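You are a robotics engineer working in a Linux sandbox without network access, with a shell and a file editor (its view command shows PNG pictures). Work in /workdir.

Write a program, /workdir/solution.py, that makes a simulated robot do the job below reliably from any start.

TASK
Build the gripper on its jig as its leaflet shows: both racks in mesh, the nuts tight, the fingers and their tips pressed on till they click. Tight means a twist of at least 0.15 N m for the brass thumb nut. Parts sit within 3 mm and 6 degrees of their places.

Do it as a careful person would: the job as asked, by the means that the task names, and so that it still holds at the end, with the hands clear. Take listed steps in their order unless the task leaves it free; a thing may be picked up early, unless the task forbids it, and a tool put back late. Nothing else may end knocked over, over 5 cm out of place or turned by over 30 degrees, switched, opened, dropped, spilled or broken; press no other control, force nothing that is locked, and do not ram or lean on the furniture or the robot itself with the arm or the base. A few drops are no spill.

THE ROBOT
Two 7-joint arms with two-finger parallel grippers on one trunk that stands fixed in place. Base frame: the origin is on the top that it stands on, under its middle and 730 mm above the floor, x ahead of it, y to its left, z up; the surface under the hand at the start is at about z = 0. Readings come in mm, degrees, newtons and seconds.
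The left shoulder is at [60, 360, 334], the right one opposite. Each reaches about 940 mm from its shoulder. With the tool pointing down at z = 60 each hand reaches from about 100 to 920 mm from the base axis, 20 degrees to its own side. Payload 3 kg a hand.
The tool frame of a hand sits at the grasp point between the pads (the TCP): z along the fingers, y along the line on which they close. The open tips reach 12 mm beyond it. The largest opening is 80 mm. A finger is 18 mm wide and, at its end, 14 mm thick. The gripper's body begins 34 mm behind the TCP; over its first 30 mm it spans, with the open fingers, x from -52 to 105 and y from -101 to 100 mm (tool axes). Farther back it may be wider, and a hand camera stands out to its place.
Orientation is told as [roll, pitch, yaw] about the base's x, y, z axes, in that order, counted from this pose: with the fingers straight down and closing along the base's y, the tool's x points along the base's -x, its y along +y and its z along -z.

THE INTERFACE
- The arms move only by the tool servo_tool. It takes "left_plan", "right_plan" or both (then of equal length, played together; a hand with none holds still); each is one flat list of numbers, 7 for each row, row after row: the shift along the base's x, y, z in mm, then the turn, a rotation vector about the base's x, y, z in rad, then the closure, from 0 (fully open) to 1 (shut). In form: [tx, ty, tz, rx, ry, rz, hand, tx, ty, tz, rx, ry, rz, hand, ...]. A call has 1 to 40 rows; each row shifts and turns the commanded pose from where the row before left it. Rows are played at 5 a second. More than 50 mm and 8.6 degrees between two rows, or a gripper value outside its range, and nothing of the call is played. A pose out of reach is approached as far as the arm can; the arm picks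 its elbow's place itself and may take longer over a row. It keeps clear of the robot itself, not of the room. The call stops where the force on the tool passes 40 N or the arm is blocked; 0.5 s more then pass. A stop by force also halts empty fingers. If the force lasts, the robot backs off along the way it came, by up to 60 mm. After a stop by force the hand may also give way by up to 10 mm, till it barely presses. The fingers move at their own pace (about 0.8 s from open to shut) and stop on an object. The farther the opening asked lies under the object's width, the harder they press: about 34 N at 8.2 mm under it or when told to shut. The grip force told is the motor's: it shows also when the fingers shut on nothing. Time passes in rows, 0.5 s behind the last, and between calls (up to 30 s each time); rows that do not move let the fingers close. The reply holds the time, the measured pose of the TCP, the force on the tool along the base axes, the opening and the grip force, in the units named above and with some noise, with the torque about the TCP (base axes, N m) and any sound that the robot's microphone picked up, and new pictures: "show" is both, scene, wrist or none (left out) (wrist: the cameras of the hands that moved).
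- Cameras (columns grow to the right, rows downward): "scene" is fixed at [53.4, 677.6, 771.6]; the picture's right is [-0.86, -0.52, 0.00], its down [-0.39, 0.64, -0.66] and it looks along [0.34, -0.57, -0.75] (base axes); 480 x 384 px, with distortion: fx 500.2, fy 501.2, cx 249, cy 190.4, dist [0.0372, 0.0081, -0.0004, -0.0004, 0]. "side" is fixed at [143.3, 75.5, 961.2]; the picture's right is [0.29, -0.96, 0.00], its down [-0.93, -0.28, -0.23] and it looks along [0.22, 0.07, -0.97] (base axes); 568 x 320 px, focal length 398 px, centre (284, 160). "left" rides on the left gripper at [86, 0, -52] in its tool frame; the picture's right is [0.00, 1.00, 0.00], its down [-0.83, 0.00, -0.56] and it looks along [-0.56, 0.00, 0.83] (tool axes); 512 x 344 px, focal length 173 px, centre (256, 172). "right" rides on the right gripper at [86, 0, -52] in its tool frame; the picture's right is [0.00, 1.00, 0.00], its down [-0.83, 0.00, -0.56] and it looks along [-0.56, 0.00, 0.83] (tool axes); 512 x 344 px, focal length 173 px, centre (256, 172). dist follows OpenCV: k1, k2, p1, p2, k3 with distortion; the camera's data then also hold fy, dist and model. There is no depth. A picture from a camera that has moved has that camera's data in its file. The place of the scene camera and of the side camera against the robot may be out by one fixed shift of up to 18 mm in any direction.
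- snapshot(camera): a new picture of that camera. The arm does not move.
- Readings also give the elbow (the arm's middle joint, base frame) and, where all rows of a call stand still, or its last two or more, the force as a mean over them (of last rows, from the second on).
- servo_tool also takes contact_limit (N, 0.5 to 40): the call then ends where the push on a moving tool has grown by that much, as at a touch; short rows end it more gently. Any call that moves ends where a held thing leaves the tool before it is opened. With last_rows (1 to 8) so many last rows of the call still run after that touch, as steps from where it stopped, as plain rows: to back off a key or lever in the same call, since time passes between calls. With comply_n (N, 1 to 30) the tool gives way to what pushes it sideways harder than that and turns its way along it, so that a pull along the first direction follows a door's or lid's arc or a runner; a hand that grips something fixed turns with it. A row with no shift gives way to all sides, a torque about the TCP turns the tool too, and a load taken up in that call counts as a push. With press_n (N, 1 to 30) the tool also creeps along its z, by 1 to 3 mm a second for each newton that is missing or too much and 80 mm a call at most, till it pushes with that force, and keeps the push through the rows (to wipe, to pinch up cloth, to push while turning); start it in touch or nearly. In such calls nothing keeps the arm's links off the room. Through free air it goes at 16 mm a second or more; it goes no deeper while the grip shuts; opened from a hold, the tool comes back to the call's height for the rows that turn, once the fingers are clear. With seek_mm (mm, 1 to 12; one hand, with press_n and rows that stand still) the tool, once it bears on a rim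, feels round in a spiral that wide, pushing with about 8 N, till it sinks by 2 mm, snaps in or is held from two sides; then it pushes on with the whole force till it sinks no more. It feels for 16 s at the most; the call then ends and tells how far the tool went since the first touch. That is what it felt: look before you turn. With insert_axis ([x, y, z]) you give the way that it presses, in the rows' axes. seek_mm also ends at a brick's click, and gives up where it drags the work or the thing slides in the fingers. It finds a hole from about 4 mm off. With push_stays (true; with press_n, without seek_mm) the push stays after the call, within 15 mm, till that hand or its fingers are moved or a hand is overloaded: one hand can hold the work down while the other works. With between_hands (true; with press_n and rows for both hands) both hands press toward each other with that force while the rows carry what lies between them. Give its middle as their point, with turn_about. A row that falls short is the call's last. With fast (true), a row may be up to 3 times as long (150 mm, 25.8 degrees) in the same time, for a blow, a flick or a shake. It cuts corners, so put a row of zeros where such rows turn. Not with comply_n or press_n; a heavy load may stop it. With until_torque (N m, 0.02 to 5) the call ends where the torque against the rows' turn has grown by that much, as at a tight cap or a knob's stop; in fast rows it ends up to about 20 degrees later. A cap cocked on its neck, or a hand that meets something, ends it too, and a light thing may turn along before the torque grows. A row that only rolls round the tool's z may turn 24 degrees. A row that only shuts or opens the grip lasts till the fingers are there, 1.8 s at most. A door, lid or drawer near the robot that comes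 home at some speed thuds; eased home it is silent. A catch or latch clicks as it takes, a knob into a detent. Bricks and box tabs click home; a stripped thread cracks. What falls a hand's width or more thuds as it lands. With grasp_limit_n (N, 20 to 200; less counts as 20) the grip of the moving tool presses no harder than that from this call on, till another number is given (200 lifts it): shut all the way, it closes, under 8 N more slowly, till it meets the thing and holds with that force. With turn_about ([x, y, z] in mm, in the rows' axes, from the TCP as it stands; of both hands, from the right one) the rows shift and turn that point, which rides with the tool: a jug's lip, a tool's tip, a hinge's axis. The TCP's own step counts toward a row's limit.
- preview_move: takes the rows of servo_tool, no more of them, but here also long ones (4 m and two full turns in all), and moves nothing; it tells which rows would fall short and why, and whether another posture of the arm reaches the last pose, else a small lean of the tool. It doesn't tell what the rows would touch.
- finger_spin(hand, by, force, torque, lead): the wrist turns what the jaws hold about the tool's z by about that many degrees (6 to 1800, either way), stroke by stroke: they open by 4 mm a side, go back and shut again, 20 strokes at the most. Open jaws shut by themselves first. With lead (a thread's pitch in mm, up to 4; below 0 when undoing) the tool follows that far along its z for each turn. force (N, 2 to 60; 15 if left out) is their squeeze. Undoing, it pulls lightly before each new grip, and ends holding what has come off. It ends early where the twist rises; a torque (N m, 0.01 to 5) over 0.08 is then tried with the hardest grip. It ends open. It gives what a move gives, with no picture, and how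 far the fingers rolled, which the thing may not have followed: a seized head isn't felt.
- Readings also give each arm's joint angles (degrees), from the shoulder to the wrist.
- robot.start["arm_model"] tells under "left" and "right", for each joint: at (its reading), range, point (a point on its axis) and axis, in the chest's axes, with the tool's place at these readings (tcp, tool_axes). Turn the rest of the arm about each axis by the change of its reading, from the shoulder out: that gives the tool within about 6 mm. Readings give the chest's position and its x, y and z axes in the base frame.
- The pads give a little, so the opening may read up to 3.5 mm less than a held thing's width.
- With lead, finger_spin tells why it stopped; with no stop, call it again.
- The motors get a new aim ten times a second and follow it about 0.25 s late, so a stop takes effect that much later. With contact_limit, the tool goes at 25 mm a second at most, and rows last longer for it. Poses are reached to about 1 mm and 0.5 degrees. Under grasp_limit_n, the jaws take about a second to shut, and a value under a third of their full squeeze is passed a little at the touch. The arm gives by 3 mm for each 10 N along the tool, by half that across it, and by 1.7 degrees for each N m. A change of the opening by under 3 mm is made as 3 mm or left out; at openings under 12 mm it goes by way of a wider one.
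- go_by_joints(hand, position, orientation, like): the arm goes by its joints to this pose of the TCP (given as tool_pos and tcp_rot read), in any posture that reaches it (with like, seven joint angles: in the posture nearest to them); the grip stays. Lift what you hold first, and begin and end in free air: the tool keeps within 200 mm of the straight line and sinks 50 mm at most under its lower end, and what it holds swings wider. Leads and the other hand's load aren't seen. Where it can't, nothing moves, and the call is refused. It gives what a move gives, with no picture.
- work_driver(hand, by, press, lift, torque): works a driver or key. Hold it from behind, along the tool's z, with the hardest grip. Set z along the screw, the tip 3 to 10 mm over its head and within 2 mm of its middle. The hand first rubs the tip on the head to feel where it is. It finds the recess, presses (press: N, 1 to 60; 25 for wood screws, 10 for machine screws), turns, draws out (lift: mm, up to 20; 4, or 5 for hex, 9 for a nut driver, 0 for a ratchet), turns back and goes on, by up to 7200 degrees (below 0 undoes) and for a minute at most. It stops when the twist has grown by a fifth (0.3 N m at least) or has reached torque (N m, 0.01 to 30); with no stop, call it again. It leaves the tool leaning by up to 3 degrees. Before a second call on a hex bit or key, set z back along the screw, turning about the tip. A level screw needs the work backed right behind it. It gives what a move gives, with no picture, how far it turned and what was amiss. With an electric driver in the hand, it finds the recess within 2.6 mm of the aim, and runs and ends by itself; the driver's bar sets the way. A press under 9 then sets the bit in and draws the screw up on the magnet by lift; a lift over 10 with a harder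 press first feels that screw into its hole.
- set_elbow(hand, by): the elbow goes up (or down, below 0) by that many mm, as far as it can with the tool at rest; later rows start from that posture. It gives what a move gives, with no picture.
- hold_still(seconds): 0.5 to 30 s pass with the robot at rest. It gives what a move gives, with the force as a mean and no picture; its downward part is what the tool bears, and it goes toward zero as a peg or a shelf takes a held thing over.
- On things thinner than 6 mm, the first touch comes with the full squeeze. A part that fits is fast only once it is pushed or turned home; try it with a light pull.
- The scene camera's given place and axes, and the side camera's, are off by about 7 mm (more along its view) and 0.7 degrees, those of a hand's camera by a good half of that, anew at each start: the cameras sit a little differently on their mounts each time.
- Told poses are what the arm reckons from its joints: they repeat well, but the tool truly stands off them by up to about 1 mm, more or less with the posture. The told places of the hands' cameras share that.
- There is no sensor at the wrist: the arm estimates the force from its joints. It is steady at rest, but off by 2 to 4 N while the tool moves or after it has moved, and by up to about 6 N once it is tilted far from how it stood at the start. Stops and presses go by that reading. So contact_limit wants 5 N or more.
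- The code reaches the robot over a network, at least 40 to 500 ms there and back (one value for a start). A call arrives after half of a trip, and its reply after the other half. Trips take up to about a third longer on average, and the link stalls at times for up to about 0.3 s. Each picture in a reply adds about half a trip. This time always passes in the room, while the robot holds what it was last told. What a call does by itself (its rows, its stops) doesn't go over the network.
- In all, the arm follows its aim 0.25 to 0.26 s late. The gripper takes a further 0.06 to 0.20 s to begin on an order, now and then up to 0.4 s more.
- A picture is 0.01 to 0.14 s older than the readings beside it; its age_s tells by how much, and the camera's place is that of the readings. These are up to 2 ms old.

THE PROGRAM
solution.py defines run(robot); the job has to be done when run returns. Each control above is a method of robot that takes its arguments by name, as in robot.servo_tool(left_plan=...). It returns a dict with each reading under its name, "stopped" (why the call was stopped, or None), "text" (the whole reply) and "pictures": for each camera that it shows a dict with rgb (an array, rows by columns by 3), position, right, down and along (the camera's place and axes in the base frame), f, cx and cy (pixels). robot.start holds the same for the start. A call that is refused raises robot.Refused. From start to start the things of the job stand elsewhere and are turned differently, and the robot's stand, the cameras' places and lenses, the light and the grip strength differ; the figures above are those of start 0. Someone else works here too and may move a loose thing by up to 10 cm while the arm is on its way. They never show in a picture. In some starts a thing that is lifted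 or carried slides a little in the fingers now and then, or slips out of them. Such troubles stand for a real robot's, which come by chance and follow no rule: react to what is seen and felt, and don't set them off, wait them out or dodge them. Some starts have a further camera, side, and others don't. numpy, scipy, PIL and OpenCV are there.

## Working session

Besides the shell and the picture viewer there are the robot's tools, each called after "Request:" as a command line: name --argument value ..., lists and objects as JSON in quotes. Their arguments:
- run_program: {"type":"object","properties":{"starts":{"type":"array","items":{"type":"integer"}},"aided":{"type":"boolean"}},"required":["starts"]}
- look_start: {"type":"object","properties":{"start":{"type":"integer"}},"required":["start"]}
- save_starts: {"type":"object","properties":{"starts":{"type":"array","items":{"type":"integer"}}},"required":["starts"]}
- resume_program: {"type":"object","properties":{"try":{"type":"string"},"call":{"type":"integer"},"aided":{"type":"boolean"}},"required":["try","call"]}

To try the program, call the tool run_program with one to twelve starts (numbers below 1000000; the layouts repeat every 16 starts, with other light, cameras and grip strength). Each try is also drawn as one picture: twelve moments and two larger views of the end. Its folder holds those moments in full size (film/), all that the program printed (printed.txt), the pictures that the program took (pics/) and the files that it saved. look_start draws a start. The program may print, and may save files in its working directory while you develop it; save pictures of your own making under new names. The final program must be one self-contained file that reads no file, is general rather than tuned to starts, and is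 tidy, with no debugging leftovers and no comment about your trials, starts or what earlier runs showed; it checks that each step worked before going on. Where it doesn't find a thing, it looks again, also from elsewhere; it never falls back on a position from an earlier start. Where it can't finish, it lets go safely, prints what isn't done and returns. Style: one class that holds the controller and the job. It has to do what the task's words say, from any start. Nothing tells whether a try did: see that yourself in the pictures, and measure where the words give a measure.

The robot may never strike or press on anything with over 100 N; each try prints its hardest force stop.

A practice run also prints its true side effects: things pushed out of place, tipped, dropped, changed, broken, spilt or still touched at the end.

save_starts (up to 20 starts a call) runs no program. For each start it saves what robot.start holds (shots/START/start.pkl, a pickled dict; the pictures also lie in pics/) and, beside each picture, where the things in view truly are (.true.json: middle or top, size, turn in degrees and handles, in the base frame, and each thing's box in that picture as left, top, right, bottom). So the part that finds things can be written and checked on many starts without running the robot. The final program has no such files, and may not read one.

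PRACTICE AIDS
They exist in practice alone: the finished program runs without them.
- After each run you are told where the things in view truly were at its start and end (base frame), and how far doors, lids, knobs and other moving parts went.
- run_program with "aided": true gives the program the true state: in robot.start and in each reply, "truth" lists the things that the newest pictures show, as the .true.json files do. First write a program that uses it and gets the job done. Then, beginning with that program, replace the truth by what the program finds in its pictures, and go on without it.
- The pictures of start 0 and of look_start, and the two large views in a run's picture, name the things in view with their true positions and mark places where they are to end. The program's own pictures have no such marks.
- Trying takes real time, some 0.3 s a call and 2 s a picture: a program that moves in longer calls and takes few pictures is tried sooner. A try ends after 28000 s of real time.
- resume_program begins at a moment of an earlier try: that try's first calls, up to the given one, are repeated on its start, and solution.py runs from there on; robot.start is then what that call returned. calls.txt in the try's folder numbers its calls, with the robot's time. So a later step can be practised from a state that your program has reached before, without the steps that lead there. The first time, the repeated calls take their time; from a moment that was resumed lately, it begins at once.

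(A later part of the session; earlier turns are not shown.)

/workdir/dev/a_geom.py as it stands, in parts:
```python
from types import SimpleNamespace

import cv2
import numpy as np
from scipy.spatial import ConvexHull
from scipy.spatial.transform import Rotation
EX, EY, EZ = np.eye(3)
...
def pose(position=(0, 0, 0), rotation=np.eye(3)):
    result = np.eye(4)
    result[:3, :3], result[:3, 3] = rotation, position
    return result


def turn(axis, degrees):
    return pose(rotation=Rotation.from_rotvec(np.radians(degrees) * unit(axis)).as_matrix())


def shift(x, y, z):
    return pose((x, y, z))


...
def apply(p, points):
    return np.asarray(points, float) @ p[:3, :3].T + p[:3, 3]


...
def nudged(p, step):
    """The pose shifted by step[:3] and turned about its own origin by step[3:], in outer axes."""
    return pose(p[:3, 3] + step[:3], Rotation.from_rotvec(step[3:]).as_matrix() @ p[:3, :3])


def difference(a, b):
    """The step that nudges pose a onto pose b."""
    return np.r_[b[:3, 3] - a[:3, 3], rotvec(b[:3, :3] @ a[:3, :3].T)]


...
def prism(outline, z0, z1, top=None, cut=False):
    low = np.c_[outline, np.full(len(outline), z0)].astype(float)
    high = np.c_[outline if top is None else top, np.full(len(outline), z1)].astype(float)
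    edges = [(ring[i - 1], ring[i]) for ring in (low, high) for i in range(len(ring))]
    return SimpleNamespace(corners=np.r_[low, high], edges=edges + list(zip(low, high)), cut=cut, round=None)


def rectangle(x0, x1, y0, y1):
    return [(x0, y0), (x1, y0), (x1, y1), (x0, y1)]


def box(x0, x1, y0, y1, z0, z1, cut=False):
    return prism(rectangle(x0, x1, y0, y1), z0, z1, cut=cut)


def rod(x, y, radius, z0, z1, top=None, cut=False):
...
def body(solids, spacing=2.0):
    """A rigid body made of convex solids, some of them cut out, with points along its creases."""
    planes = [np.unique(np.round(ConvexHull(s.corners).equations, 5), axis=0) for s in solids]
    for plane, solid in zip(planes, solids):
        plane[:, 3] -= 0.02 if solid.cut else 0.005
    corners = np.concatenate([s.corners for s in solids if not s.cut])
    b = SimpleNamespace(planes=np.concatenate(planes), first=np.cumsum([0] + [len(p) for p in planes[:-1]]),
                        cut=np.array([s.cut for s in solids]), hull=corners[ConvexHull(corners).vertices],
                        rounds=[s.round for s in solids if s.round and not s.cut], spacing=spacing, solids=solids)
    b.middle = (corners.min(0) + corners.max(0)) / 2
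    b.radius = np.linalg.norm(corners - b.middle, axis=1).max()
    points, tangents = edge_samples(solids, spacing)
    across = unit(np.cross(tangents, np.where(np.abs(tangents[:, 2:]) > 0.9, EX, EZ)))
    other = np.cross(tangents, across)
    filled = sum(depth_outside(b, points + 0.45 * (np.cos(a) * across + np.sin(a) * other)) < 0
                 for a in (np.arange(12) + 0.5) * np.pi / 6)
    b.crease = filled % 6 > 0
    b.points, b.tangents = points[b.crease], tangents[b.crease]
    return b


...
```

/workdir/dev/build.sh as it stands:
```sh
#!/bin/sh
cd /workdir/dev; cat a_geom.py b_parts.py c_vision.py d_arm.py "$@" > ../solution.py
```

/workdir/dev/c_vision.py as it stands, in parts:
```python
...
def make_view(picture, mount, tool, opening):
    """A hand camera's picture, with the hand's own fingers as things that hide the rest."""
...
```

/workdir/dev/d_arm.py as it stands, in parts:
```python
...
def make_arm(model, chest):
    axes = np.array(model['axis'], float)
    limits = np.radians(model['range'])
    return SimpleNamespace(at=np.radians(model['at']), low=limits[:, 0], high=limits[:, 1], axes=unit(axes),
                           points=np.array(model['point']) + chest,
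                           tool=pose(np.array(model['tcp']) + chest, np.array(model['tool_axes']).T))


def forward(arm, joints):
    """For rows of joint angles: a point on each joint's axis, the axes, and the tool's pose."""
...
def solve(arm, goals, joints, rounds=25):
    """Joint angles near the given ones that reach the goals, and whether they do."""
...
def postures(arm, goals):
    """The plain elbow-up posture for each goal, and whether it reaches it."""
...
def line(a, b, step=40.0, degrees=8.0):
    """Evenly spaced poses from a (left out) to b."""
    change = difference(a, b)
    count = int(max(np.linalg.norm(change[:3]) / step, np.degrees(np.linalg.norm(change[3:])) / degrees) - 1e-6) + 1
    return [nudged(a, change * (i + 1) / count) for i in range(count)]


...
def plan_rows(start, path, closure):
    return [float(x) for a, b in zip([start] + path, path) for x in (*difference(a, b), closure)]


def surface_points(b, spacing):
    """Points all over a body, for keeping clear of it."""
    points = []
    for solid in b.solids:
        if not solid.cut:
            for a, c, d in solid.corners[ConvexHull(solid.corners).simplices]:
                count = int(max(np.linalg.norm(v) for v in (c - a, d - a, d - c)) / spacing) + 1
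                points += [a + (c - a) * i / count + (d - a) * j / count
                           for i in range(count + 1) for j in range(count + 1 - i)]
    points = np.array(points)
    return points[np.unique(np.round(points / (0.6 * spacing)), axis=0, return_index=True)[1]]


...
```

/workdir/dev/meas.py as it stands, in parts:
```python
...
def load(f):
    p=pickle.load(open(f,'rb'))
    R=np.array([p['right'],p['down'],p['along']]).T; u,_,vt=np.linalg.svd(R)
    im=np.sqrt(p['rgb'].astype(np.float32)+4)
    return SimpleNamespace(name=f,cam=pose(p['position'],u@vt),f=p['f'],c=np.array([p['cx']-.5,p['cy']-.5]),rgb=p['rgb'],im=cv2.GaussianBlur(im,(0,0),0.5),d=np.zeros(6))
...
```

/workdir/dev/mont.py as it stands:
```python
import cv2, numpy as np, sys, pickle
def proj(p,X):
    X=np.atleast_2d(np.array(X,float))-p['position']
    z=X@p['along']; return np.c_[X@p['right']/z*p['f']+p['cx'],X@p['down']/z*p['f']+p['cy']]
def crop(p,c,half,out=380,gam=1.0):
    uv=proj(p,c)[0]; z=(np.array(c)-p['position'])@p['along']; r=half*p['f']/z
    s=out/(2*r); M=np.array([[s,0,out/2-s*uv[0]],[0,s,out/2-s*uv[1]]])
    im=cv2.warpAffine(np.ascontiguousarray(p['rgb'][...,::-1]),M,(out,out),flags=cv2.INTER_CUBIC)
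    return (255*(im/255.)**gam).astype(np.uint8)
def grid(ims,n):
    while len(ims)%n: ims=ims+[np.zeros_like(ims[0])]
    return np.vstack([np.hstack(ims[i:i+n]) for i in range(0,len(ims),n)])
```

View /workdir/v/a.png

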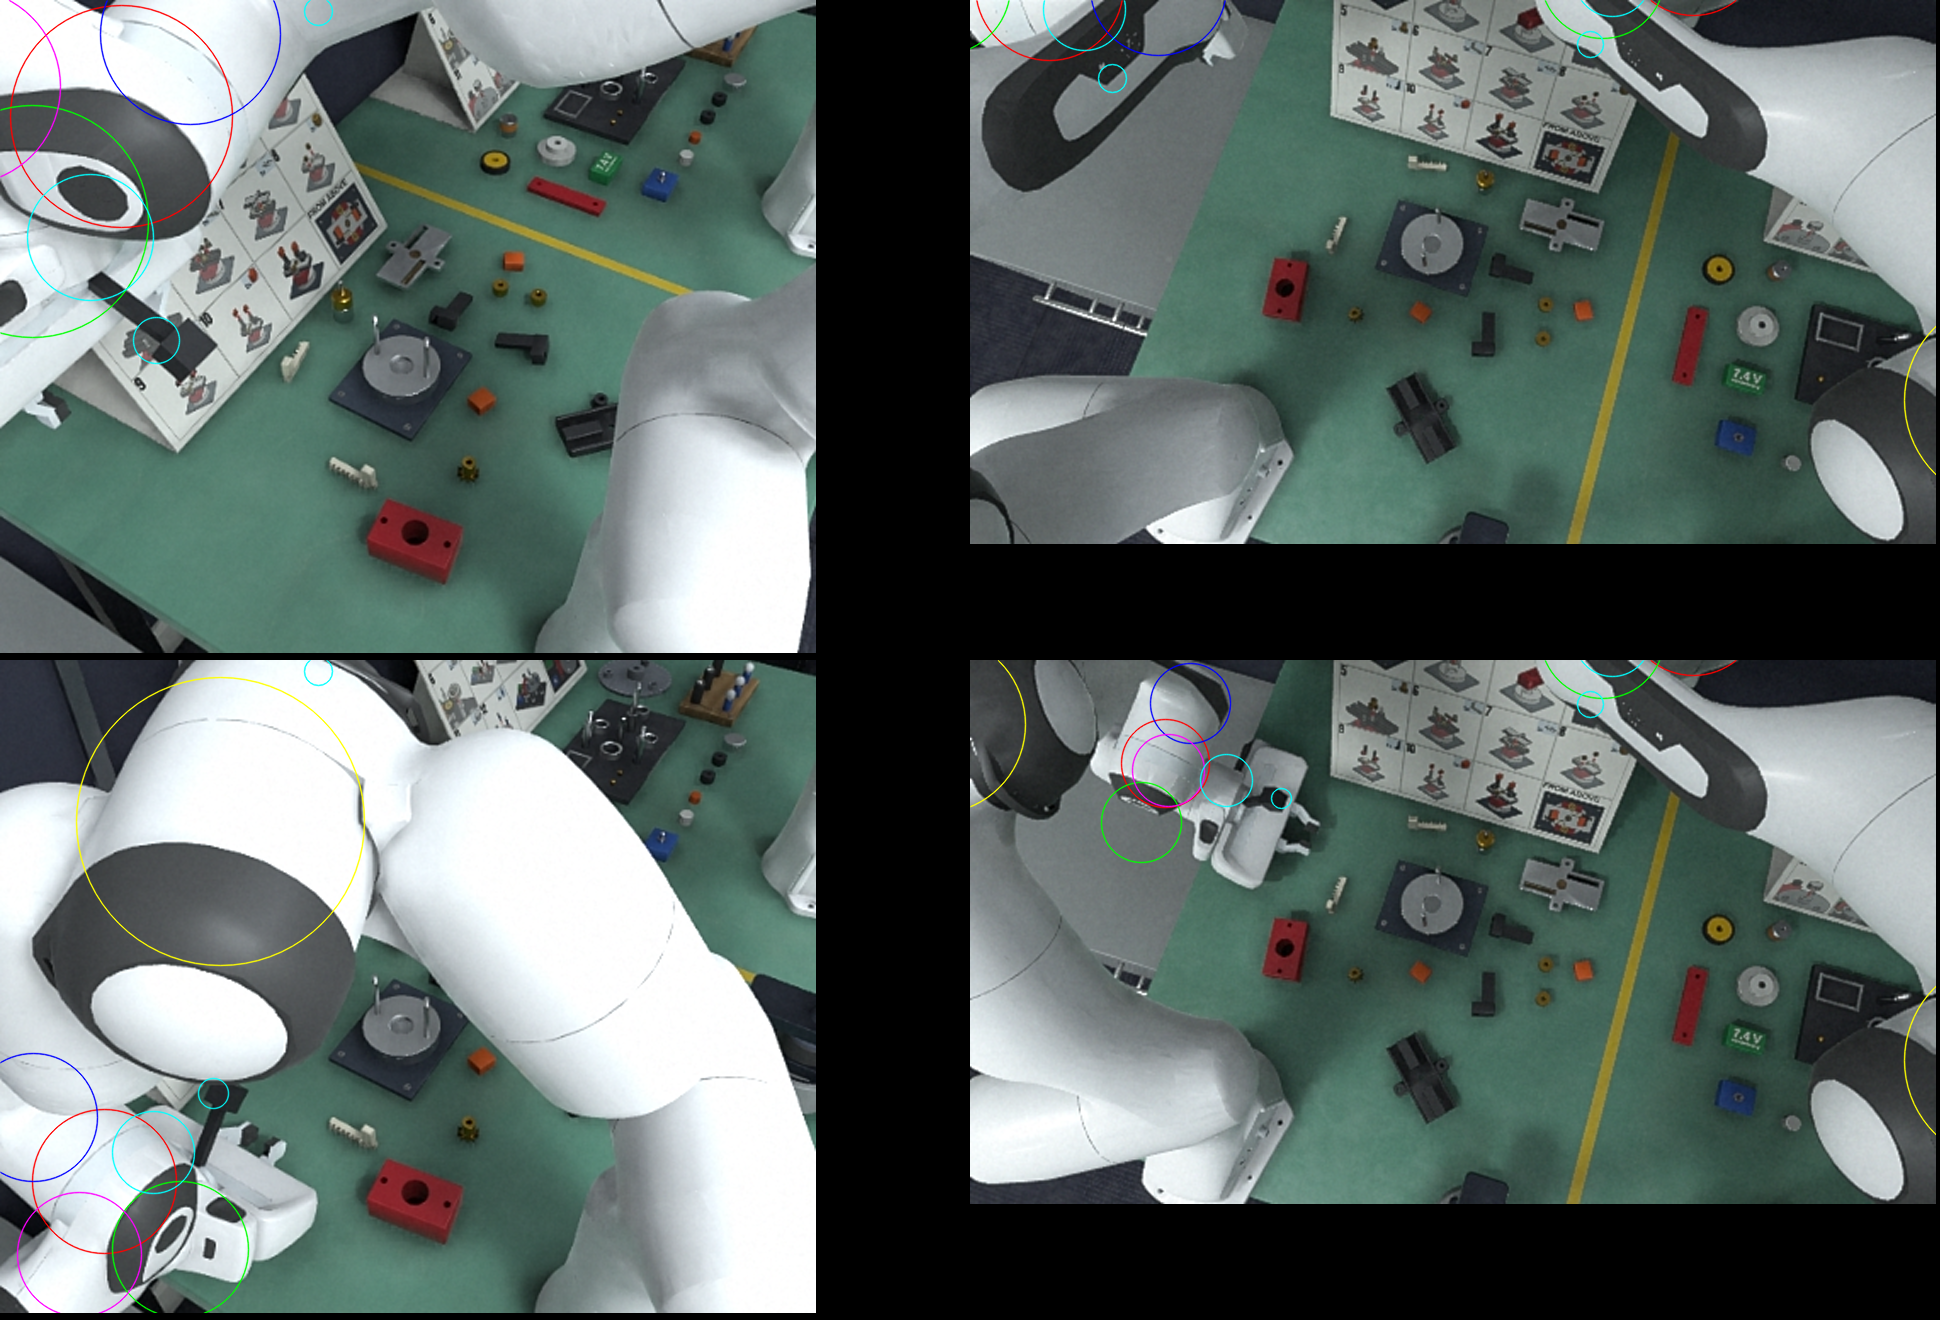

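```bash
cd /workdir/dev; python - <<'E'
import pickle
for s in range(16):
    d=pickle.load(open(f'/workdir/shots/{s}/start.pkl','rb'))
    print(s,{k:(v['rgb'].shape[:2],round(v['f'],1),'dist' in v) for k,v in d['pictures'].items() if k in('left','right')},d['left_tool_pos'],d['left_tcp_rot'],d['right_tool_pos'],d['right_tcp_rot'],[ (t['centre'],t['yaw']) for t in d['truth'] if 'leaf' in t['name']] if 'truth' in d else '')
print(d['pictures']['scene'].keys())
E
python - <<'E'
import json,glob
for s in range(16):
    T={}
    for f in glob.glob(f'/workdir/shots/{s}/pics/*.true.json'):
        for t in json.load(open(f))['things']: T[(t['name'],tuple(t['centre']))]=t
    print(s,'; '.join(f"{t['name'].split()[-1]} {t['centre'][0]:.0f},{t['centre'][1]:.0f} {t['yaw']:.0f}"+(f" t{t['tilt']}" if t['tilt'] not in(0,90,103) else '') for k,t in sorted(T.items())))
E
```

```text
0 {'right': ((344, 512), 172.7, False), 'left': ((344, 512), 172.7, False)} [447.6, 476.2, 320.3] [0.0, 0.0, 0.1] [637.4, 52.7, 284.1] [0.0, -0.1, 0.1] 
1 {'right': ((344, 512), 172.7, False), 'left': ((344, 512), 172.7, False)} [480.2, 333.8, 376.4] [0.0, 0.0, 0.0] [576.1, -71.0, 308.6] [0.0, 0.0, 0.0] 
2 {'right': ((344, 512), 172.7, False), 'left': ((344, 512), 172.7, False)} [463.0, 314.8, 296.7] [0.0, 0.0, -0.1] [635.8, -182.8, 302.5] [0.0, 0.0, -0.1] 
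3 {'right': ((344, 512), 172.7, False), 'left': ((344, 512), 172.7, False)} [497.7, 445.2, 341.8] [0.0, 0.0, 0.0] [533.1, -56.4, 349.0] [0.0, 0.0, 0.0] 
4 {'right': ((344, 512), 172.7, False), 'left': ((344, 512), 172.7, False)} [497.8, 335.3, 275.4] [0.0, 0.0, 0.0] [509.7, -94.5, 321.0] [0.0, 0.0, 0.0] 
5 {'right': ((344, 512), 172.7, False), 'left': ((344, 512), 172.7, False)} [387.6, 423.2, 384.5] [0.0, -0.1, 0.0] [557.0, -55.6, 305.9] [0.0, 0.0, 0.0] 
6 {'right': ((344, 512), 172.7, False), 'left': ((344, 512), 172.7, False)} [472.6, 317.2, 335.6] [0.0, 0.0, 0.0] [637.7, -212.9, 363.2] [0.0, 0.0, 0.0] 
7 {'right': ((344, 512), 172.7, False), 'left': ((344, 512), 172.7, False)} [416.8, 535.2, 385.4] [0.0, 0.0, 0.0] [580.6, 37.2, 284.9] [-0.1, 0.0, -0.1] 
8 {'right': ((344, 512), 172.7, False), 'left': ((344, 512), 172.7, False)} [441.4, 266.7, 316.4] [0.0, 0.0, 0.0] [564.9, -58.8, 326.4] [0.0, 0.0, 0.1] 
9 {'right': ((344, 512), 172.7, False), 'left': ((344, 512), 172.7, False)} [425.4, 521.9, 372.8] [0.0, 0.0, -0.1] [484.7, 20.3, 357.0] [-0.1, 0.0, 0.0] 
10 {'right': ((344, 512), 172.7, False), 'left': ((344, 512), 172.7, False)} [509.3, 270.4, 349.4] [0.0, -0.1, -0.1] [638.9, -124.7, 339.1] [0.0, 0.0, 0.0] 
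11 {'right': ((344, 512), 172.7, False), 'left': ((344, 512), 172.7, False)} [532.8, 248.1, 340.4] [0.0, 0.0, 0.0] [517.7, -221.6, 363.9] [0.0, -0.1, -0.1] 
12 {'right': ((344, 512), 172.7, False), 'left': ((344, 512), 172.7, False)} [491.9, 440.2, 323.5] [0.0, 0.0, 0.0] [484.5, -28.2, 362.6] [0.0, 0.0, 0.0] 
13 {'right': ((344, 512), 172.7, False), 'left': ((344, 512), 172.7, False)} [416.4, 526.9, 363.5] [0.0, 0.1, -0.2] [515.1, 96.2, 290.7] [0.0, 0.0, -0.1] 
14 {'right': ((344, 512), 172.7, False), 'left': ((344, 512), 172.7, False)} [520.7, 424.1, 280.4] [0.0, 0.0, 0.0] [552.3, -48.1, 287.7] [0.0, 0.0, 0.0] 
15 {'right': ((344, 512), 172.7, False), 'left': ((344, 512), 172.7, False)} [421.7, 354.2, 347.4] [0.0, 0.0, 0.0] [558.1, 43.0, 298.4] [0.0, 0.0, 0.0] 
dict_keys(['position', 'right', 'down', 'along', 'f', 'cx', 'cy', 'fy', 'dist', 'model', 'age_s', 'rgb'])
0 pinion 270,248 -47; nut 314,-14 165; nut 362,-5 179; motor 509,129 24; finger 297,68 14; finger 399,55 -86; leaflet 646,175 -90; wheel 487,-230 -90; housing 273,350 -82; guide 162,117 -133; fingertip 300,161 -19; fingertip 370,-58 -63; cover 482,5 -90; rack 373,314 -1; rack 516,220 -78
1 pinion 503,58 -168; nut 171,14 180; nut 222,389 88; motor 503,241 110; finger 171,-56 1; finger 264,2 31; leaflet 642,118 -92; wheel 487,-280 -90; bridge 367,-265 -90; housing 275,130 -159; guide 301,281 -103; fingertip 114,88 132; fingertip 180,134 -145; cover 482,-45 -90; rack 133,195 -145; rack 226,-133 -17
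2 pinion 505,211 -128; nut 213,183 -170; nut 503,90 -33; motor 507,-410 -90; motor 258,208 55; finger 165,-53 -96; finger 313,-109 163; leaflet 644,87 -91; wheel 487,-330 -90; housing 499,365 -75; guide 369,242 59; fingertip 158,20 129; fingertip 291,69 -120; cover 482,-95 -90; rack 230,28 166; rack 380,-231 -114
3 pinion 474,188 -123; nut 376,308 -80; nut 433,-182 68; motor 441,263 42; finger 323,-96 53; finger 328,60 -67; leaflet 646,125 -90; wheel 487,-280 -90; bridge 367,-265 -90; housing 464,335 68; guide 224,318 -157; fingertip 232,-37 -83; fingertip 235,118 90; cover 482,-45 -90; rack 209,50 -41; rack 241,-143 152
4 pinion 309,244 149; nut 206,-162 157; nut 434,-182 24; motor 386,220 108; finger 181,11 -139; finger 226,133 -145; leaflet 596,75 -90; wheel 437,-330 -90; bridge 317,-315 -90; housing 237,236 -170; guide 109,181 -76; fingertip 217,-53 142; fingertip 352,-182 -32; cover 432,-95 -90; rack 331,337 176; rack 442,178 70
5 pinion 95,48 -18; nut 225,-8 53; nut 397,358 -144; motor 361,255 136; finger 309,-189 -15; finger 394,-119 -91; leaflet 646,125 -90; wheel 487,-280 -90; bridge 367,-265 -90; housing 502,408 63; guide 221,247 162; fingertip 205,49 -129; fingertip 301,86 153; cover 482,-45 -90; rack 90,-22 -174; rack 484,164 33
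6 pinion 284,160 88; nut 230,-113 32; nut 290,42 -117; motor 507,-360 -90; motor 141,240 67; finger 141,93 47; finger 467,168 133 t93; leaflet 643,144 -90; wheel 487,-280 -90; housing 378,382 -101; guide 365,265 37; fingertip 246,-67 121; fingertip 493,-181 -124; cover 388,-80 -76; rack 210,313 -169; rack 393,32 138
7 pinion 136,222 -44; nut 365,389 31; nut 452,116 21; motor 458,302 -159; finger 199,231 -177; finger 349,70 67; leaflet 596,175 -90; wheel 437,-230 -90; housing 444,392 -14; guide 148,37 71; fingertip 106,160 9; fingertip 331,318 -172; cover 432,5 -90; rack 168,-112 -153; rack 265,407 158
8 pinion 197,284 -131; nut 135,44 136; nut 505,120 -95; motor 393,-42 19; finger 310,-4 7; finger 425,-159 -73; leaflet 638,139 -91; wheel 487,-280 -90; bridge 367,-265 -90; housing 461,331 77; guide 343,311 -101; fingertip 124,-95 67; fingertip 403,24 172; cover 482,-45 -90; rack 298,425 -49; rack 316,151 -39
9 pinion 511,322 20; nut 212,309 -53; nut 230,351 -165; motor 507,-160 -90; motor 300,270 98; finger 266,511 71; finger 303,410 73; wheel 487,-80 -90; bridge 367,-65 -90; housing 447,582 -2; guide 131,489 114; fingertip 354,489 100; fingertip 418,213 25; cover 409,111 -67; rack 239,130 -154; rack 451,452 -153
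10 pinion 362,-176 147; nut 162,212 26; nut 311,354 123; motor 507,-360 -90; motor 176,268 98; finger 112,129 -79; finger 426,-191 66; leaflet 644,147 -91; wheel 487,-280 -90; housing 426,300 -152; guide 274,186 -174; fingertip 215,60 -10; fingertip 261,-48 86; cover 400,-47 -88; rack 276,86 -85; rack 400,420 60
11 pinion 441,87 -172; nut 192,59 123; nut 231,148 39; motor 457,-410 -90; motor 240,85 -13; finger 63,-97 -121; finger 89,132 -56; leaflet 589,85 -89; wheel 437,-330 -90; housing 445,362 97; guide 333,239 -113; fingertip 310,-36 -38; fingertip 361,-123 -108; cover 432,-95 -90; rack 148,-119 114; rack 167,226 165
12 pinion 197,18 -159; nut 195,-94 1; nut 447,154 -29; motor 284,163 157; finger 104,-90 -172; finger 155,90 -112; leaflet 590,62 -90; housing 419,350 -52; guide 252,268 163; fingertip 134,170 -72; fingertip 250,40 -174; cover 433,-132 -90; rack 288,-9 -163; rack 439,84 108
13 pinion 194,234 133; nut 216,47 -12; nut 490,185 95; motor 568,496 -167; finger 293,161 -28; finger 306,-35 -101; leaflet 646,225 -90; wheel 487,-180 -90; bridge 367,-165 -90; housing 486,458 73; guide 287,336 31; fingertip 136,65 58; fingertip 288,240 14; cover 402,33 -72; rack 210,113 68; rack 452,354 95
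14 pinion 341,261 -5; nut 315,116 5; nut 365,347 53; motor 489,117 174; finger 124,59 -104; finger 286,-17 -57; leaflet 646,125 -90; wheel 487,-280 -90; bridge 367,-265 -90; housing 467,249 -113; guide 202,278 -152; fingertip 187,114 138; fingertip 293,59 -18; cover 482,-45 -90; rack 309,420 93; rack 375,-3 13
15 pinion 268,243 -4; nut 427,280 136; nut 512,141 163; motor 257,70 -174; finger 242,127 161; finger 361,21 107; leaflet 646,175 -90; wheel 487,-230 -90; bridge 367,-215 -90; housing 475,407 135; guide 310,421 64; fingertip 147,0 103; fingertip 241,-16 -19; cover 482,5 -90; rack 271,194 152; rack 347,315 -8
```

```bash
cd /workdir/dev; python - <<'E'
import re
s=open('a_geom.py').read()
s=s.replace("""rounds=[s.round for s in solids if s.round and not s.cut], spacing=spacing, solids=solids)""","""rounds=[s.round for s in solids if s.round and not s.cut], spacing=spacing, solids=solids,
                        pieces=[(plane, s.corners) for plane, s in zip(planes, solids) if not s.cut])""")
open('a_geom.py','w').write(s)
s=open('d_arm.py').read()
s=s[:s.index('def surface_points')]
s+='''def box_surface(low, high, spacing):
    """Points all over the faces of a box."""
    axes = [np.linspace(a, b, int((b - a) / spacing + 0.999) + 1) for a, b in zip(low, high)]
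    points = np.stack(np.meshgrid(*axes), axis=-1).reshape(-1, 3)
    return points[(np.isclose(points, low) | np.isclose(points, high)).any(1)]


@lru_cache(maxsize=None)
def hand_points(opening):
    """Points on the two fingers and on the rest of the hand, in tool axes."""
    finger = np.concatenate([box_surface(*corners, 5) for corners in FINGER_BOXES]) + [0, opening / 2, 0]
    return np.concatenate([finger, finger * [1, -1, 1]] + [box_surface(*corners, 9) for corners in HAND_BOXES])


# ---------------------------------------------------------------- the bench as a map of heights

def draw(heights, b, p, margin=0.0):
    """Raises the map to the top of the body, grown by the margin."""
    for planes, corners in b.pieces:
        corners = apply(p, corners)[:, :2]
        (i0, j0), (i1, j1) = (np.clip((end - MAP_CORNER) // CELL + more, 0, heights.shape).astype(int)
                              for end, more in ((corners.min(0) - 2 * margin, 0), (corners.max(0) + 2 * margin, 1)))
        normals = planes[:, :3] @ p[:3, :3].T
        normals[np.abs(normals[:, 2]) < 1e-6, 2] = 1e-6
        spots = MAP_CORNER + CELL * (np.moveaxis(np.mgrid[i0:i1, j0:j1], 0, -1) + 0.5)
        level = (margin - planes[:, 3] + normals @ p[:3, 3] - spots @ normals[:, :2].T) / normals[:, 2]
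        top, bottom = level[..., normals[:, 2] > 0].min(-1), level[..., normals[:, 2] < 0].max(-1)
        heights[i0:i1, j0:j1] = np.maximum(heights[i0:i1, j0:j1], np.where(top >= bottom, top, 0))


def widened(heights, by):
    size = 2 * round(by / CELL) + 1
    return cv2.dilate(heights, cv2.getStructuringElement(cv2.MORPH_ELLIPSE, (size, size)))


def make_relief(heights):
    """The map widened for tight work, for travel, and for the middles of the wrist's balls."""
    across = np.hypot(*np.mgrid[-7:8, -7:8]) * 5 * CELL
    ball = np.sqrt(np.maximum(WRIST_RADIUS ** 2 - across ** 2, 0))
    coarse = grey_dilation(widened(heights, 8)[2::5, 2::5], footprint=across < WRIST_RADIUS, structure=ball)
    return SimpleNamespace(tight=widened(heights, 2), wide=widened(heights, 10), wrist=np.kron(coarse, np.ones((5, 5))))


def headroom(heights, points):
    cells = np.clip((points[..., :2] - MAP_CORNER) * (1 / CELL), 0, np.array(heights.shape) - 1).astype(np.int32)
    return points[..., 2] - heights[cells[..., 0], cells[..., 1]]


def clearance(heights, tools, points):
    """For each tool pose, how high the points that ride with it keep over the map."""
    return np.concatenate([headroom(heights, points @ some[:, :3, :3].transpose(0, 2, 1) + some[:, None, :3, 3]).min(1)
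                           for some in np.array_split(tools, len(tools) // 200 + 1)])


def wrist_clearance(relief, arm, joints):
    points, axes, tools = forward(arm, joints)
    middle, aside = points[:, 5], -75 * axes[:, 5]
    balls = [tools[:, :3, 3] - depth * tools[:, :3, 2] for depth in (150, 215)] + [middle, middle + aside]
    balls += [middle + back * axes[:, 4] + share * aside for back, share in ((70, 0.9), (140, 0.6), (210, 0.2), (290, 0))]
    return headroom(relief.wrist, np.stack(balls, axis=1)).min(1)


def strain(joints):
    """How awkward each posture is: 0 when easy, 1 or more when the arm may not get there."""
    _, shoulder, swing, elbow, _, wrist, spin = np.degrees(joints).T
    return np.max([0 * elbow, (elbow - 150) / 19, (55 - elbow) / 30, (20 - wrist) / 42, (wrist - 120) / 50,
                   (np.abs(spin + 45) - 130) / 27, (np.abs(swing) - 30) / 50, (shoulder - 75) / 20], axis=0)
'''
open('d_arm.py','w').write(s)
s=open('a_geom.py').read()
s=s.replace("from types import SimpleNamespace\n","from functools import lru_cache\nfrom types import SimpleNamespace\n").replace("from scipy.spatial import ConvexHull","from scipy.ndimage import grey_dilation\nfrom scipy.spatial import ConvexHull")
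open('a_geom.py','w').write(s)
E
cat > b_parts.py <<'E'


# ---------------------------------------------------------------- the robot's and the bench's shapes (mm)

SIDES = {'left': 1, 'right': -1}
DOWN = pose(rotation=np.diag([-1.0, 1, -1]))
CAMERA = np.array([86.0, 0, -52])
FINGER_BOXES = [((-9, 0, -6), (9, 14.5, 12)), ((-10.5, 4, -16), (10.5, 21, -6)), ((-10.5, 4, -36), (10.5, 27, -16))]
HAND_BOXES = [((-27, -103, -50), (27, 103, -32.5)), ((-53, -103, -128), (35, 103, -43)),
              ((69, -18, -85), (101, 18, -49)), ((35, -12, -128), (106, 12, -58))]
WRIST_RADIUS = 62
JAW = body([box(-10, 10, -0.5, 16, -7, 13),
            prism(rectangle(-11.5, 11.5, 10, 30), -24, -6, rectangle(-10.5, 10.5, 5, 18)),
            box(-11.5, 11.5, 4, 30, -40, -22)], 50)
PALM = body([box(-30, 30, -110, 110, -90, -32)], 200)
TRUNK = body([rod(10, 0, 52, 0, 62), box(-110, 74, -29, 29, 85, 130), rod(5, 0, 24, 130, 700)]
             + [solid for y in (-360, 360) for solid in (rod(60, y, 72, 0, 400), box(-90, 132, y - 95, y + 95, 0, 25))], 500)
LEAFLET = body([prism(rectangle(0, 193, -210, 210), 0, 262, rectangle(183, 193, -210, 210))], 12)
CELL, MAP_CORNER, MAP_SIZE = 2.0, np.array([-200.0, -800]), (560, 880)

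JIG = body([box(-70, 70, -55, 55, 0, 7.8), rod(0, 0, 44.3, 7.8, 26), rod(0, 0, 13.05, 20, 26, cut=True)]
           + [rod(0, y, 2.85, 26, 90.5) for y in (-33, 33)]
           + [rod(x, y, 4, 7.8, 8.2) for x in (-59.5, 59.5) for y in (-44.5, 44.5)], 3)
E
cat > e_motion.py <<'E'


class Trouble(Exception):
    """A step didn't work."""


class GripperBuilder:
    """Builds the gripper on its jig, part by part."""

    # ------------------------------------------------------------ readings and plain moves

    def __init__(self, robot):
        self.robot, self.reading = robot, robot.start
        chest = np.array(robot.start['chest position'], float)
        self.arms = {hand: make_arm(robot.start['arm_model'][hand], chest) for hand in SIDES}
        self.aim = {hand: self.tool(hand) for hand in SIDES}
        self.closure = {hand: 1 - min(self.opening(hand), 80) / 80 for hand in SIDES}
        self.mount = {hand: np.eye(4) for hand in SIDES}
        self.ground = np.zeros(MAP_SIZE, np.float32)
        draw(self.ground, TRUNK, np.eye(4), 4)

    def tool(self, hand):
        turned = Rotation.from_euler('xyz', self.reading[hand + '_tcp_rot'], degrees=True).as_matrix()
        return pose(self.reading[hand + '_tool_pos'], turned) @ DOWN

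    def opening(self, hand):
        return self.reading[hand + '_gripper_width']

    def joints(self, hand):
        return np.radians(self.reading[hand + '_joint angles'])

    def play(self, hand, path, rest=0, **options):
        """Plays the poses as rows, then `rest` still ones. Returns why the arm stopped early, or None."""
        path = list(path) + [path[-1] if len(path) else self.aim[hand]] * rest
        for i in range(0, len(path), 40):
            rows = plan_rows(self.aim[hand], path[i:i + 40], self.closure[hand])
            self.reading = self.robot.servo_tool(**{hand + '_plan': rows}, **options)
            self.aim[hand] = path[i:i + 40][-1]
            if self.reading['stopped'] or 'press_n' in options:
                self.aim[hand] = self.tool(hand)
                return self.reading['stopped']
        return None

    def look(self, hand):
        picture = self.robot.snapshot(camera=hand)['pictures'][hand]
        return make_view(picture, self.mount[hand], self.tool(hand), self.opening(hand))

    def in_reach(self, hand, path):
        path = path[::-1][::len(path) // 40 + 1][::-1]
        try:
            reply = self.robot.preview_move(**{hand + '_plan': plan_rows(self.aim[hand], path, self.closure[hand])})
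        except self.robot.Refused:
            return False
        self.why = reply['text']
        return 'fall short' not in reply['text']

    def routes(self, hand, goal, relief, load=np.zeros((0, 3))):
        """Ways to the goal, as their corners: up, across at a height that clears the map, and down."""
        arm, start = self.arms[hand], self.aim[hand]
        points = np.r_[hand_points(round(self.opening(hand))), load]
        now, (end,) = self.joints(hand), postures(arm, goal[None])[0]
        count = int(max(np.abs(end - now).max() / 0.1, np.linalg.norm(goal[:3, 3] - start[:3, 3]) / 12)) + 2
        shares = np.linspace(0, 1, count)[:, None]
        seeds = now + shares * (end - now)
        arc = forward(arm, seeds)[2]
        arc = np.array([nudged(p, (1 - s) * difference(arc[0], start) + s * difference(arc[-1], goal)) for p, s in zip(arc, shares)])
        chord = start[:3, 3] + shares * (goal[:3, 3] - start[:3, 3])
        for bow, bulge in ((0, 0), (1, 0), (1, 70), (0, 150)):
            swing = arc.copy()
            swing[:, :2, 3] = chord[:, :2] + bow * (arc[:, :2, 3] - chord[:, :2])
            swing[:, 0, 3] += bulge * 4 * shares[:, 0] * (1 - shares[:, 0])
            swing[:, 2, 3] = chord[:, 2]
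            joints, reached = solve(arm, swing, seeds, 12)
            room = np.minimum(clearance(relief.wide, swing, points) - 14, wrist_clearance(relief, arm, joints) - 10)
            swing[:, 2, 3] = upper_hull(chord[:, 2] - np.minimum(room, 0))
            joints, reached = solve(arm, swing, joints, 12)
            if reached[1:].all() and swing[:, 2, 3].max() < 480 and np.degrees(joints[:, 3]).max() < max(170, np.degrees(now[3]) + 1):
                yield [swing[0], *swing[::-1][:-1:3][::-1], goal]

    def travel(self, hand, goal, relief, load=np.zeros((0, 3))):
        """Goes to the goal clear of the map. False if there is no way."""
        for corners in self.routes(hand, goal, relief, load):
            if self.in_reach(hand, corners):
                path = [p for a, b in zip([self.aim[hand]] + corners, corners) for p in line(a, b)]
                if self.play(hand, path, 2):
                    raise Trouble('the arm was stopped on its way')
                return True
        return False


def upper_hull(values):
    """The lowest row of values, bent only downward, that lies nowhere under the given ones."""
    count = len(values)
    corners = np.r_[np.c_[np.arange(count), values], [[0, values.min() - 1], [count - 1, values.min() - 1]]]
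    kept = np.union1d(ConvexHull(corners).vertices, [0, count - 1])
    kept = kept[kept < count]
    return np.interp(np.arange(count), kept, values[kept])


def camera_at(point, distance, yaw, lean, slant):
    """The tool's pose from which its camera sees the point at that distance, `slant` degrees off the vertical."""
    turned = turn(EZ, yaw) @ turn(EY, lean) @ DOWN
    ray = apply(turn(EZ, yaw) @ turn(EY, -slant), -EZ)
    return pose(point - distance * ray - apply(turned, CAMERA), turned[:3, :3])
E
cat > x_survey.py <<'E'
import pickle, time
def run(robot):
    b=GripperBuilder(robot)
    draw(b.ground,body([box(545,900,-800,900,0,140),box(600,900,-800,900,0,265),box(480,900,-800,900,0,70),box(0,900,-800,900,0,70)],2000),np.eye(4))
    rel=make_relief(b.ground); n=[0]
    def go(h,g):
        ok=b.travel(h,g,rel)
        if not ok: print('no route',np.round(g[:3,3]),getattr(b,'why','')[:150])
        return ok
    def snap(h,name):
        r=robot.snapshot(camera=h); p=r['pictures'][h]; p['tool']=b.tool(h); p['opening']=b.opening(h); p['truth']=r.get('truth'); p['joints']=b.joints(h); pickle.dump(p,open(f'{name}_{n[0]:02d}.pkl','wb')); n[0]+=1
    go('right',shift(350,-520,380)@turn(EZ,-30)@DOWN)
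    h='left'
    for (x,y,z,yaw,lean) in [(390,520,300,0,30),(390,330,300,0,30),(390,130,300,0,30),(390,-70,300,0,30),(190,-110,300,0,34),(210,110,300,0,34),(230,300,300,0,34),(200,500,300,20,34)]:
        if go(h,camera_at(np.array([x,y,0.]),z,yaw,lean,0)): snap(h,'survey')
E
./build.sh e_motion.py x_survey.py; cd ..; python -c "import solution"
```

```text
(no output)
```

Request:
run_program --starts '[16]' --aided true

```text
start 16: the program ran to its end; ended at 32 s after 26 calls; force stops 0; side effects: none; picture: runs/011_start16/film.png
truly, at the start (base frame, mm): gear motor middle [509.0, 129.0, 32.0], turned 24.0 degrees; motor housing middle [273.0, 350.0, 18.0], turned -82.0 degrees; rack guide middle [162.0, 117.0, 7.0], turned -133.0 degrees; brass pinion middle [270.0, 248.0, 12.0], turned -47.0 degrees; slotted cover middle [482.0, 5.0, 15.0], turned -90.0 degrees; toothed rack middle [516.0, 220.0, 16.0], turned -78.0 degrees; toothed rack middle [373.0, 314.0, 16.0], turned -1.0 degrees; brass thumb nut middle [362.0, -5.0, 8.0], turned 179.0 degrees; gripper finger middle [297.0, 68.0, 6.0], turned 14.0 degrees; rubber fingertip middle [370.0, -58.0, 8.0], turned -63.0 degrees; brass thumb nut middle [314.0, -14.0, 8.0], turned 165.0 degrees; gripper finger middle [399.0, 55.0, 6.0], turned -86.0 degrees; rubber fingertip middle [300.0, 161.0, 8.0], turned -19.0 degrees; gripper leaflet middle [646.0, 175.0, 133.0], turned -90.0 degrees; idler wheel middle [487.0, -230.0, 6.0], turned -90.0 degrees; motor bridge middle [367.0, -215.0, 5.0], turned -90.0 degrees
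truly, at the end (base frame, mm): gear motor middle [509.0, 129.0, 32.0], turned 24.0 degrees; motor housing middle [273.0, 350.0, 18.0], turned -82.0 degrees; rack guide middle [162.0, 117.0, 7.0], turned -133.0 degrees; brass pinion middle [270.0, 248.0, 12.0], turned -47.0 degrees; slotted cover middle [482.0, 5.0, 15.0], turned -90.0 degrees; toothed rack middle [516.0, 220.0, 16.0], turned -78.0 degrees; toothed rack middle [373.0, 314.0, 16.0], turned -1.0 degrees; brass thumb nut middle [362.0, -5.0, 8.0], turned 179.0 degrees; gripper finger middle [297.0, 68.0, 6.0], turned 14.0 degrees; rubber fingertip middle [370.0, -58.0, 8.0], turned -63.0 degrees; brass thumb nut middle [314.0, -14.0, 8.0], turned 165.0 degrees; gripper finger middle [399.0, 55.0, 6.0], turned -86.0 degrees; rubber fingertip middle [300.0, 161.0, 8.0], turned -19.0 degrees; turntable base middle [407.0, -495.0, 48.0], turned -90.0 degrees; black knurled nut middle [257.0, -545.0, 8.0], turned -90.0 degrees; black knurled nut middle [257.0, -490.0, 8.0], turned -90.0 degrees
```

```bash
cd /workdir/dev; cat > sv.py <<'E'
import sys,glob,pickle,cv2,numpy as np
from mont import grid
ims=[]
for f in sorted(glob.glob(f'/workdir/runs/{sys.argv[1]}*/{sys.argv[2]}*.pkl'))[:12]:
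    p=pickle.load(open(f,'rb')); ims.append(np.ascontiguousarray(p['rgb'][...,::-1])); 
    if 'joints' in p: print(np.degrees(p['joints']).round())
cv2.imwrite('/workdir/v/a.png',grid(ims,3))
E
python sv.py 011 survey
```

```text
[-19.   3.   0. 132. -10.  74. -14.]
[ -7.  -1.  11. 136.   2.  75.   3.]
[  5.   7.  22. 127.  11.  74.  22.]
[ 19.  27.  27. 102.   9.  76.  41.]
[ 25.  13.  36. 124.  24.  64.  48.]
[ 13. -15.  28. 152.  29.  72.  22.]
[ -0. -26.  12. 162.  10.  77.   4.]
[-26. -23.  -9. 160. -11.  76.  -7.]
```

View /workdir/v/a.png

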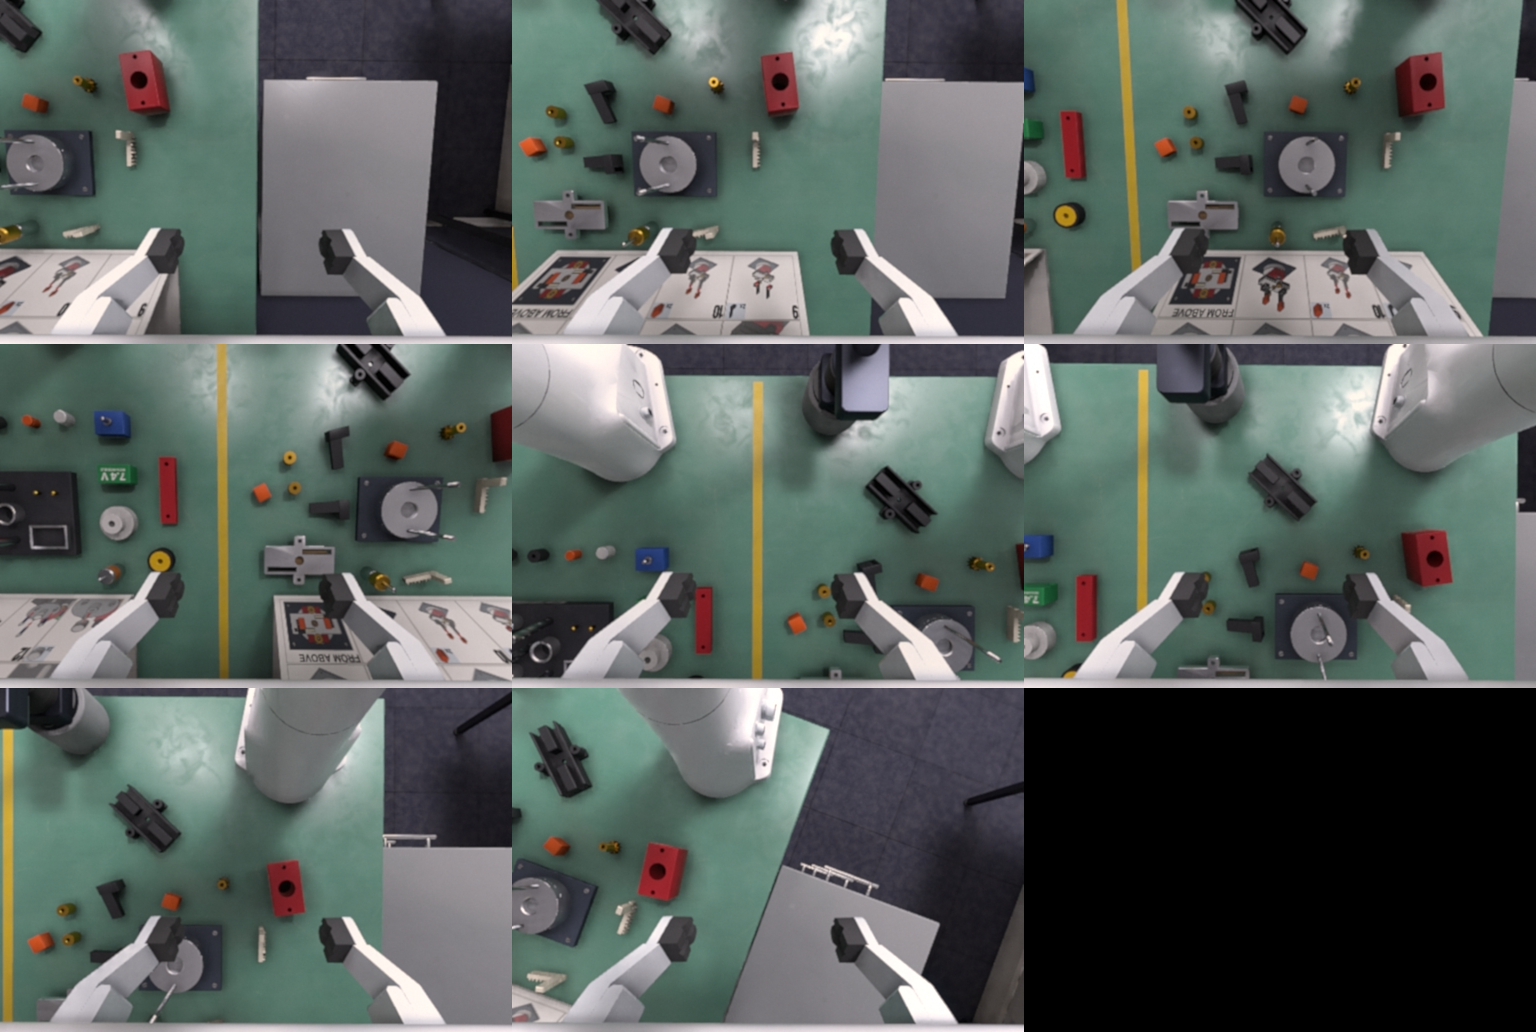

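```bash
cd /workdir/dev; python - <<'E'
s=open('x_survey.py').read()
s=s.replace("    h='left'\n","    h='left'; b.closure[h]=0.95\n")
s=s.replace("[(390,520,300,0,30),(390,330,300,0,30),(390,130,300,0,30),(390,-70,300,0,30),(190,-110,300,0,34),(210,110,300,0,34),(230,300,300,0,34),(200,500,300,20,34)]","[(430,520,280,0,25),(430,320,280,0,25),(430,120,280,0,25),(430,-80,280,0,25),(200,-110,280,0,34),(220,100,280,0,34),(250,300,280,0,34),(220,500,280,20,34)]")
open('x_survey.py','w').write(s)
E
./build.sh e_motion.py x_survey.py
```

```text
(no output)
```

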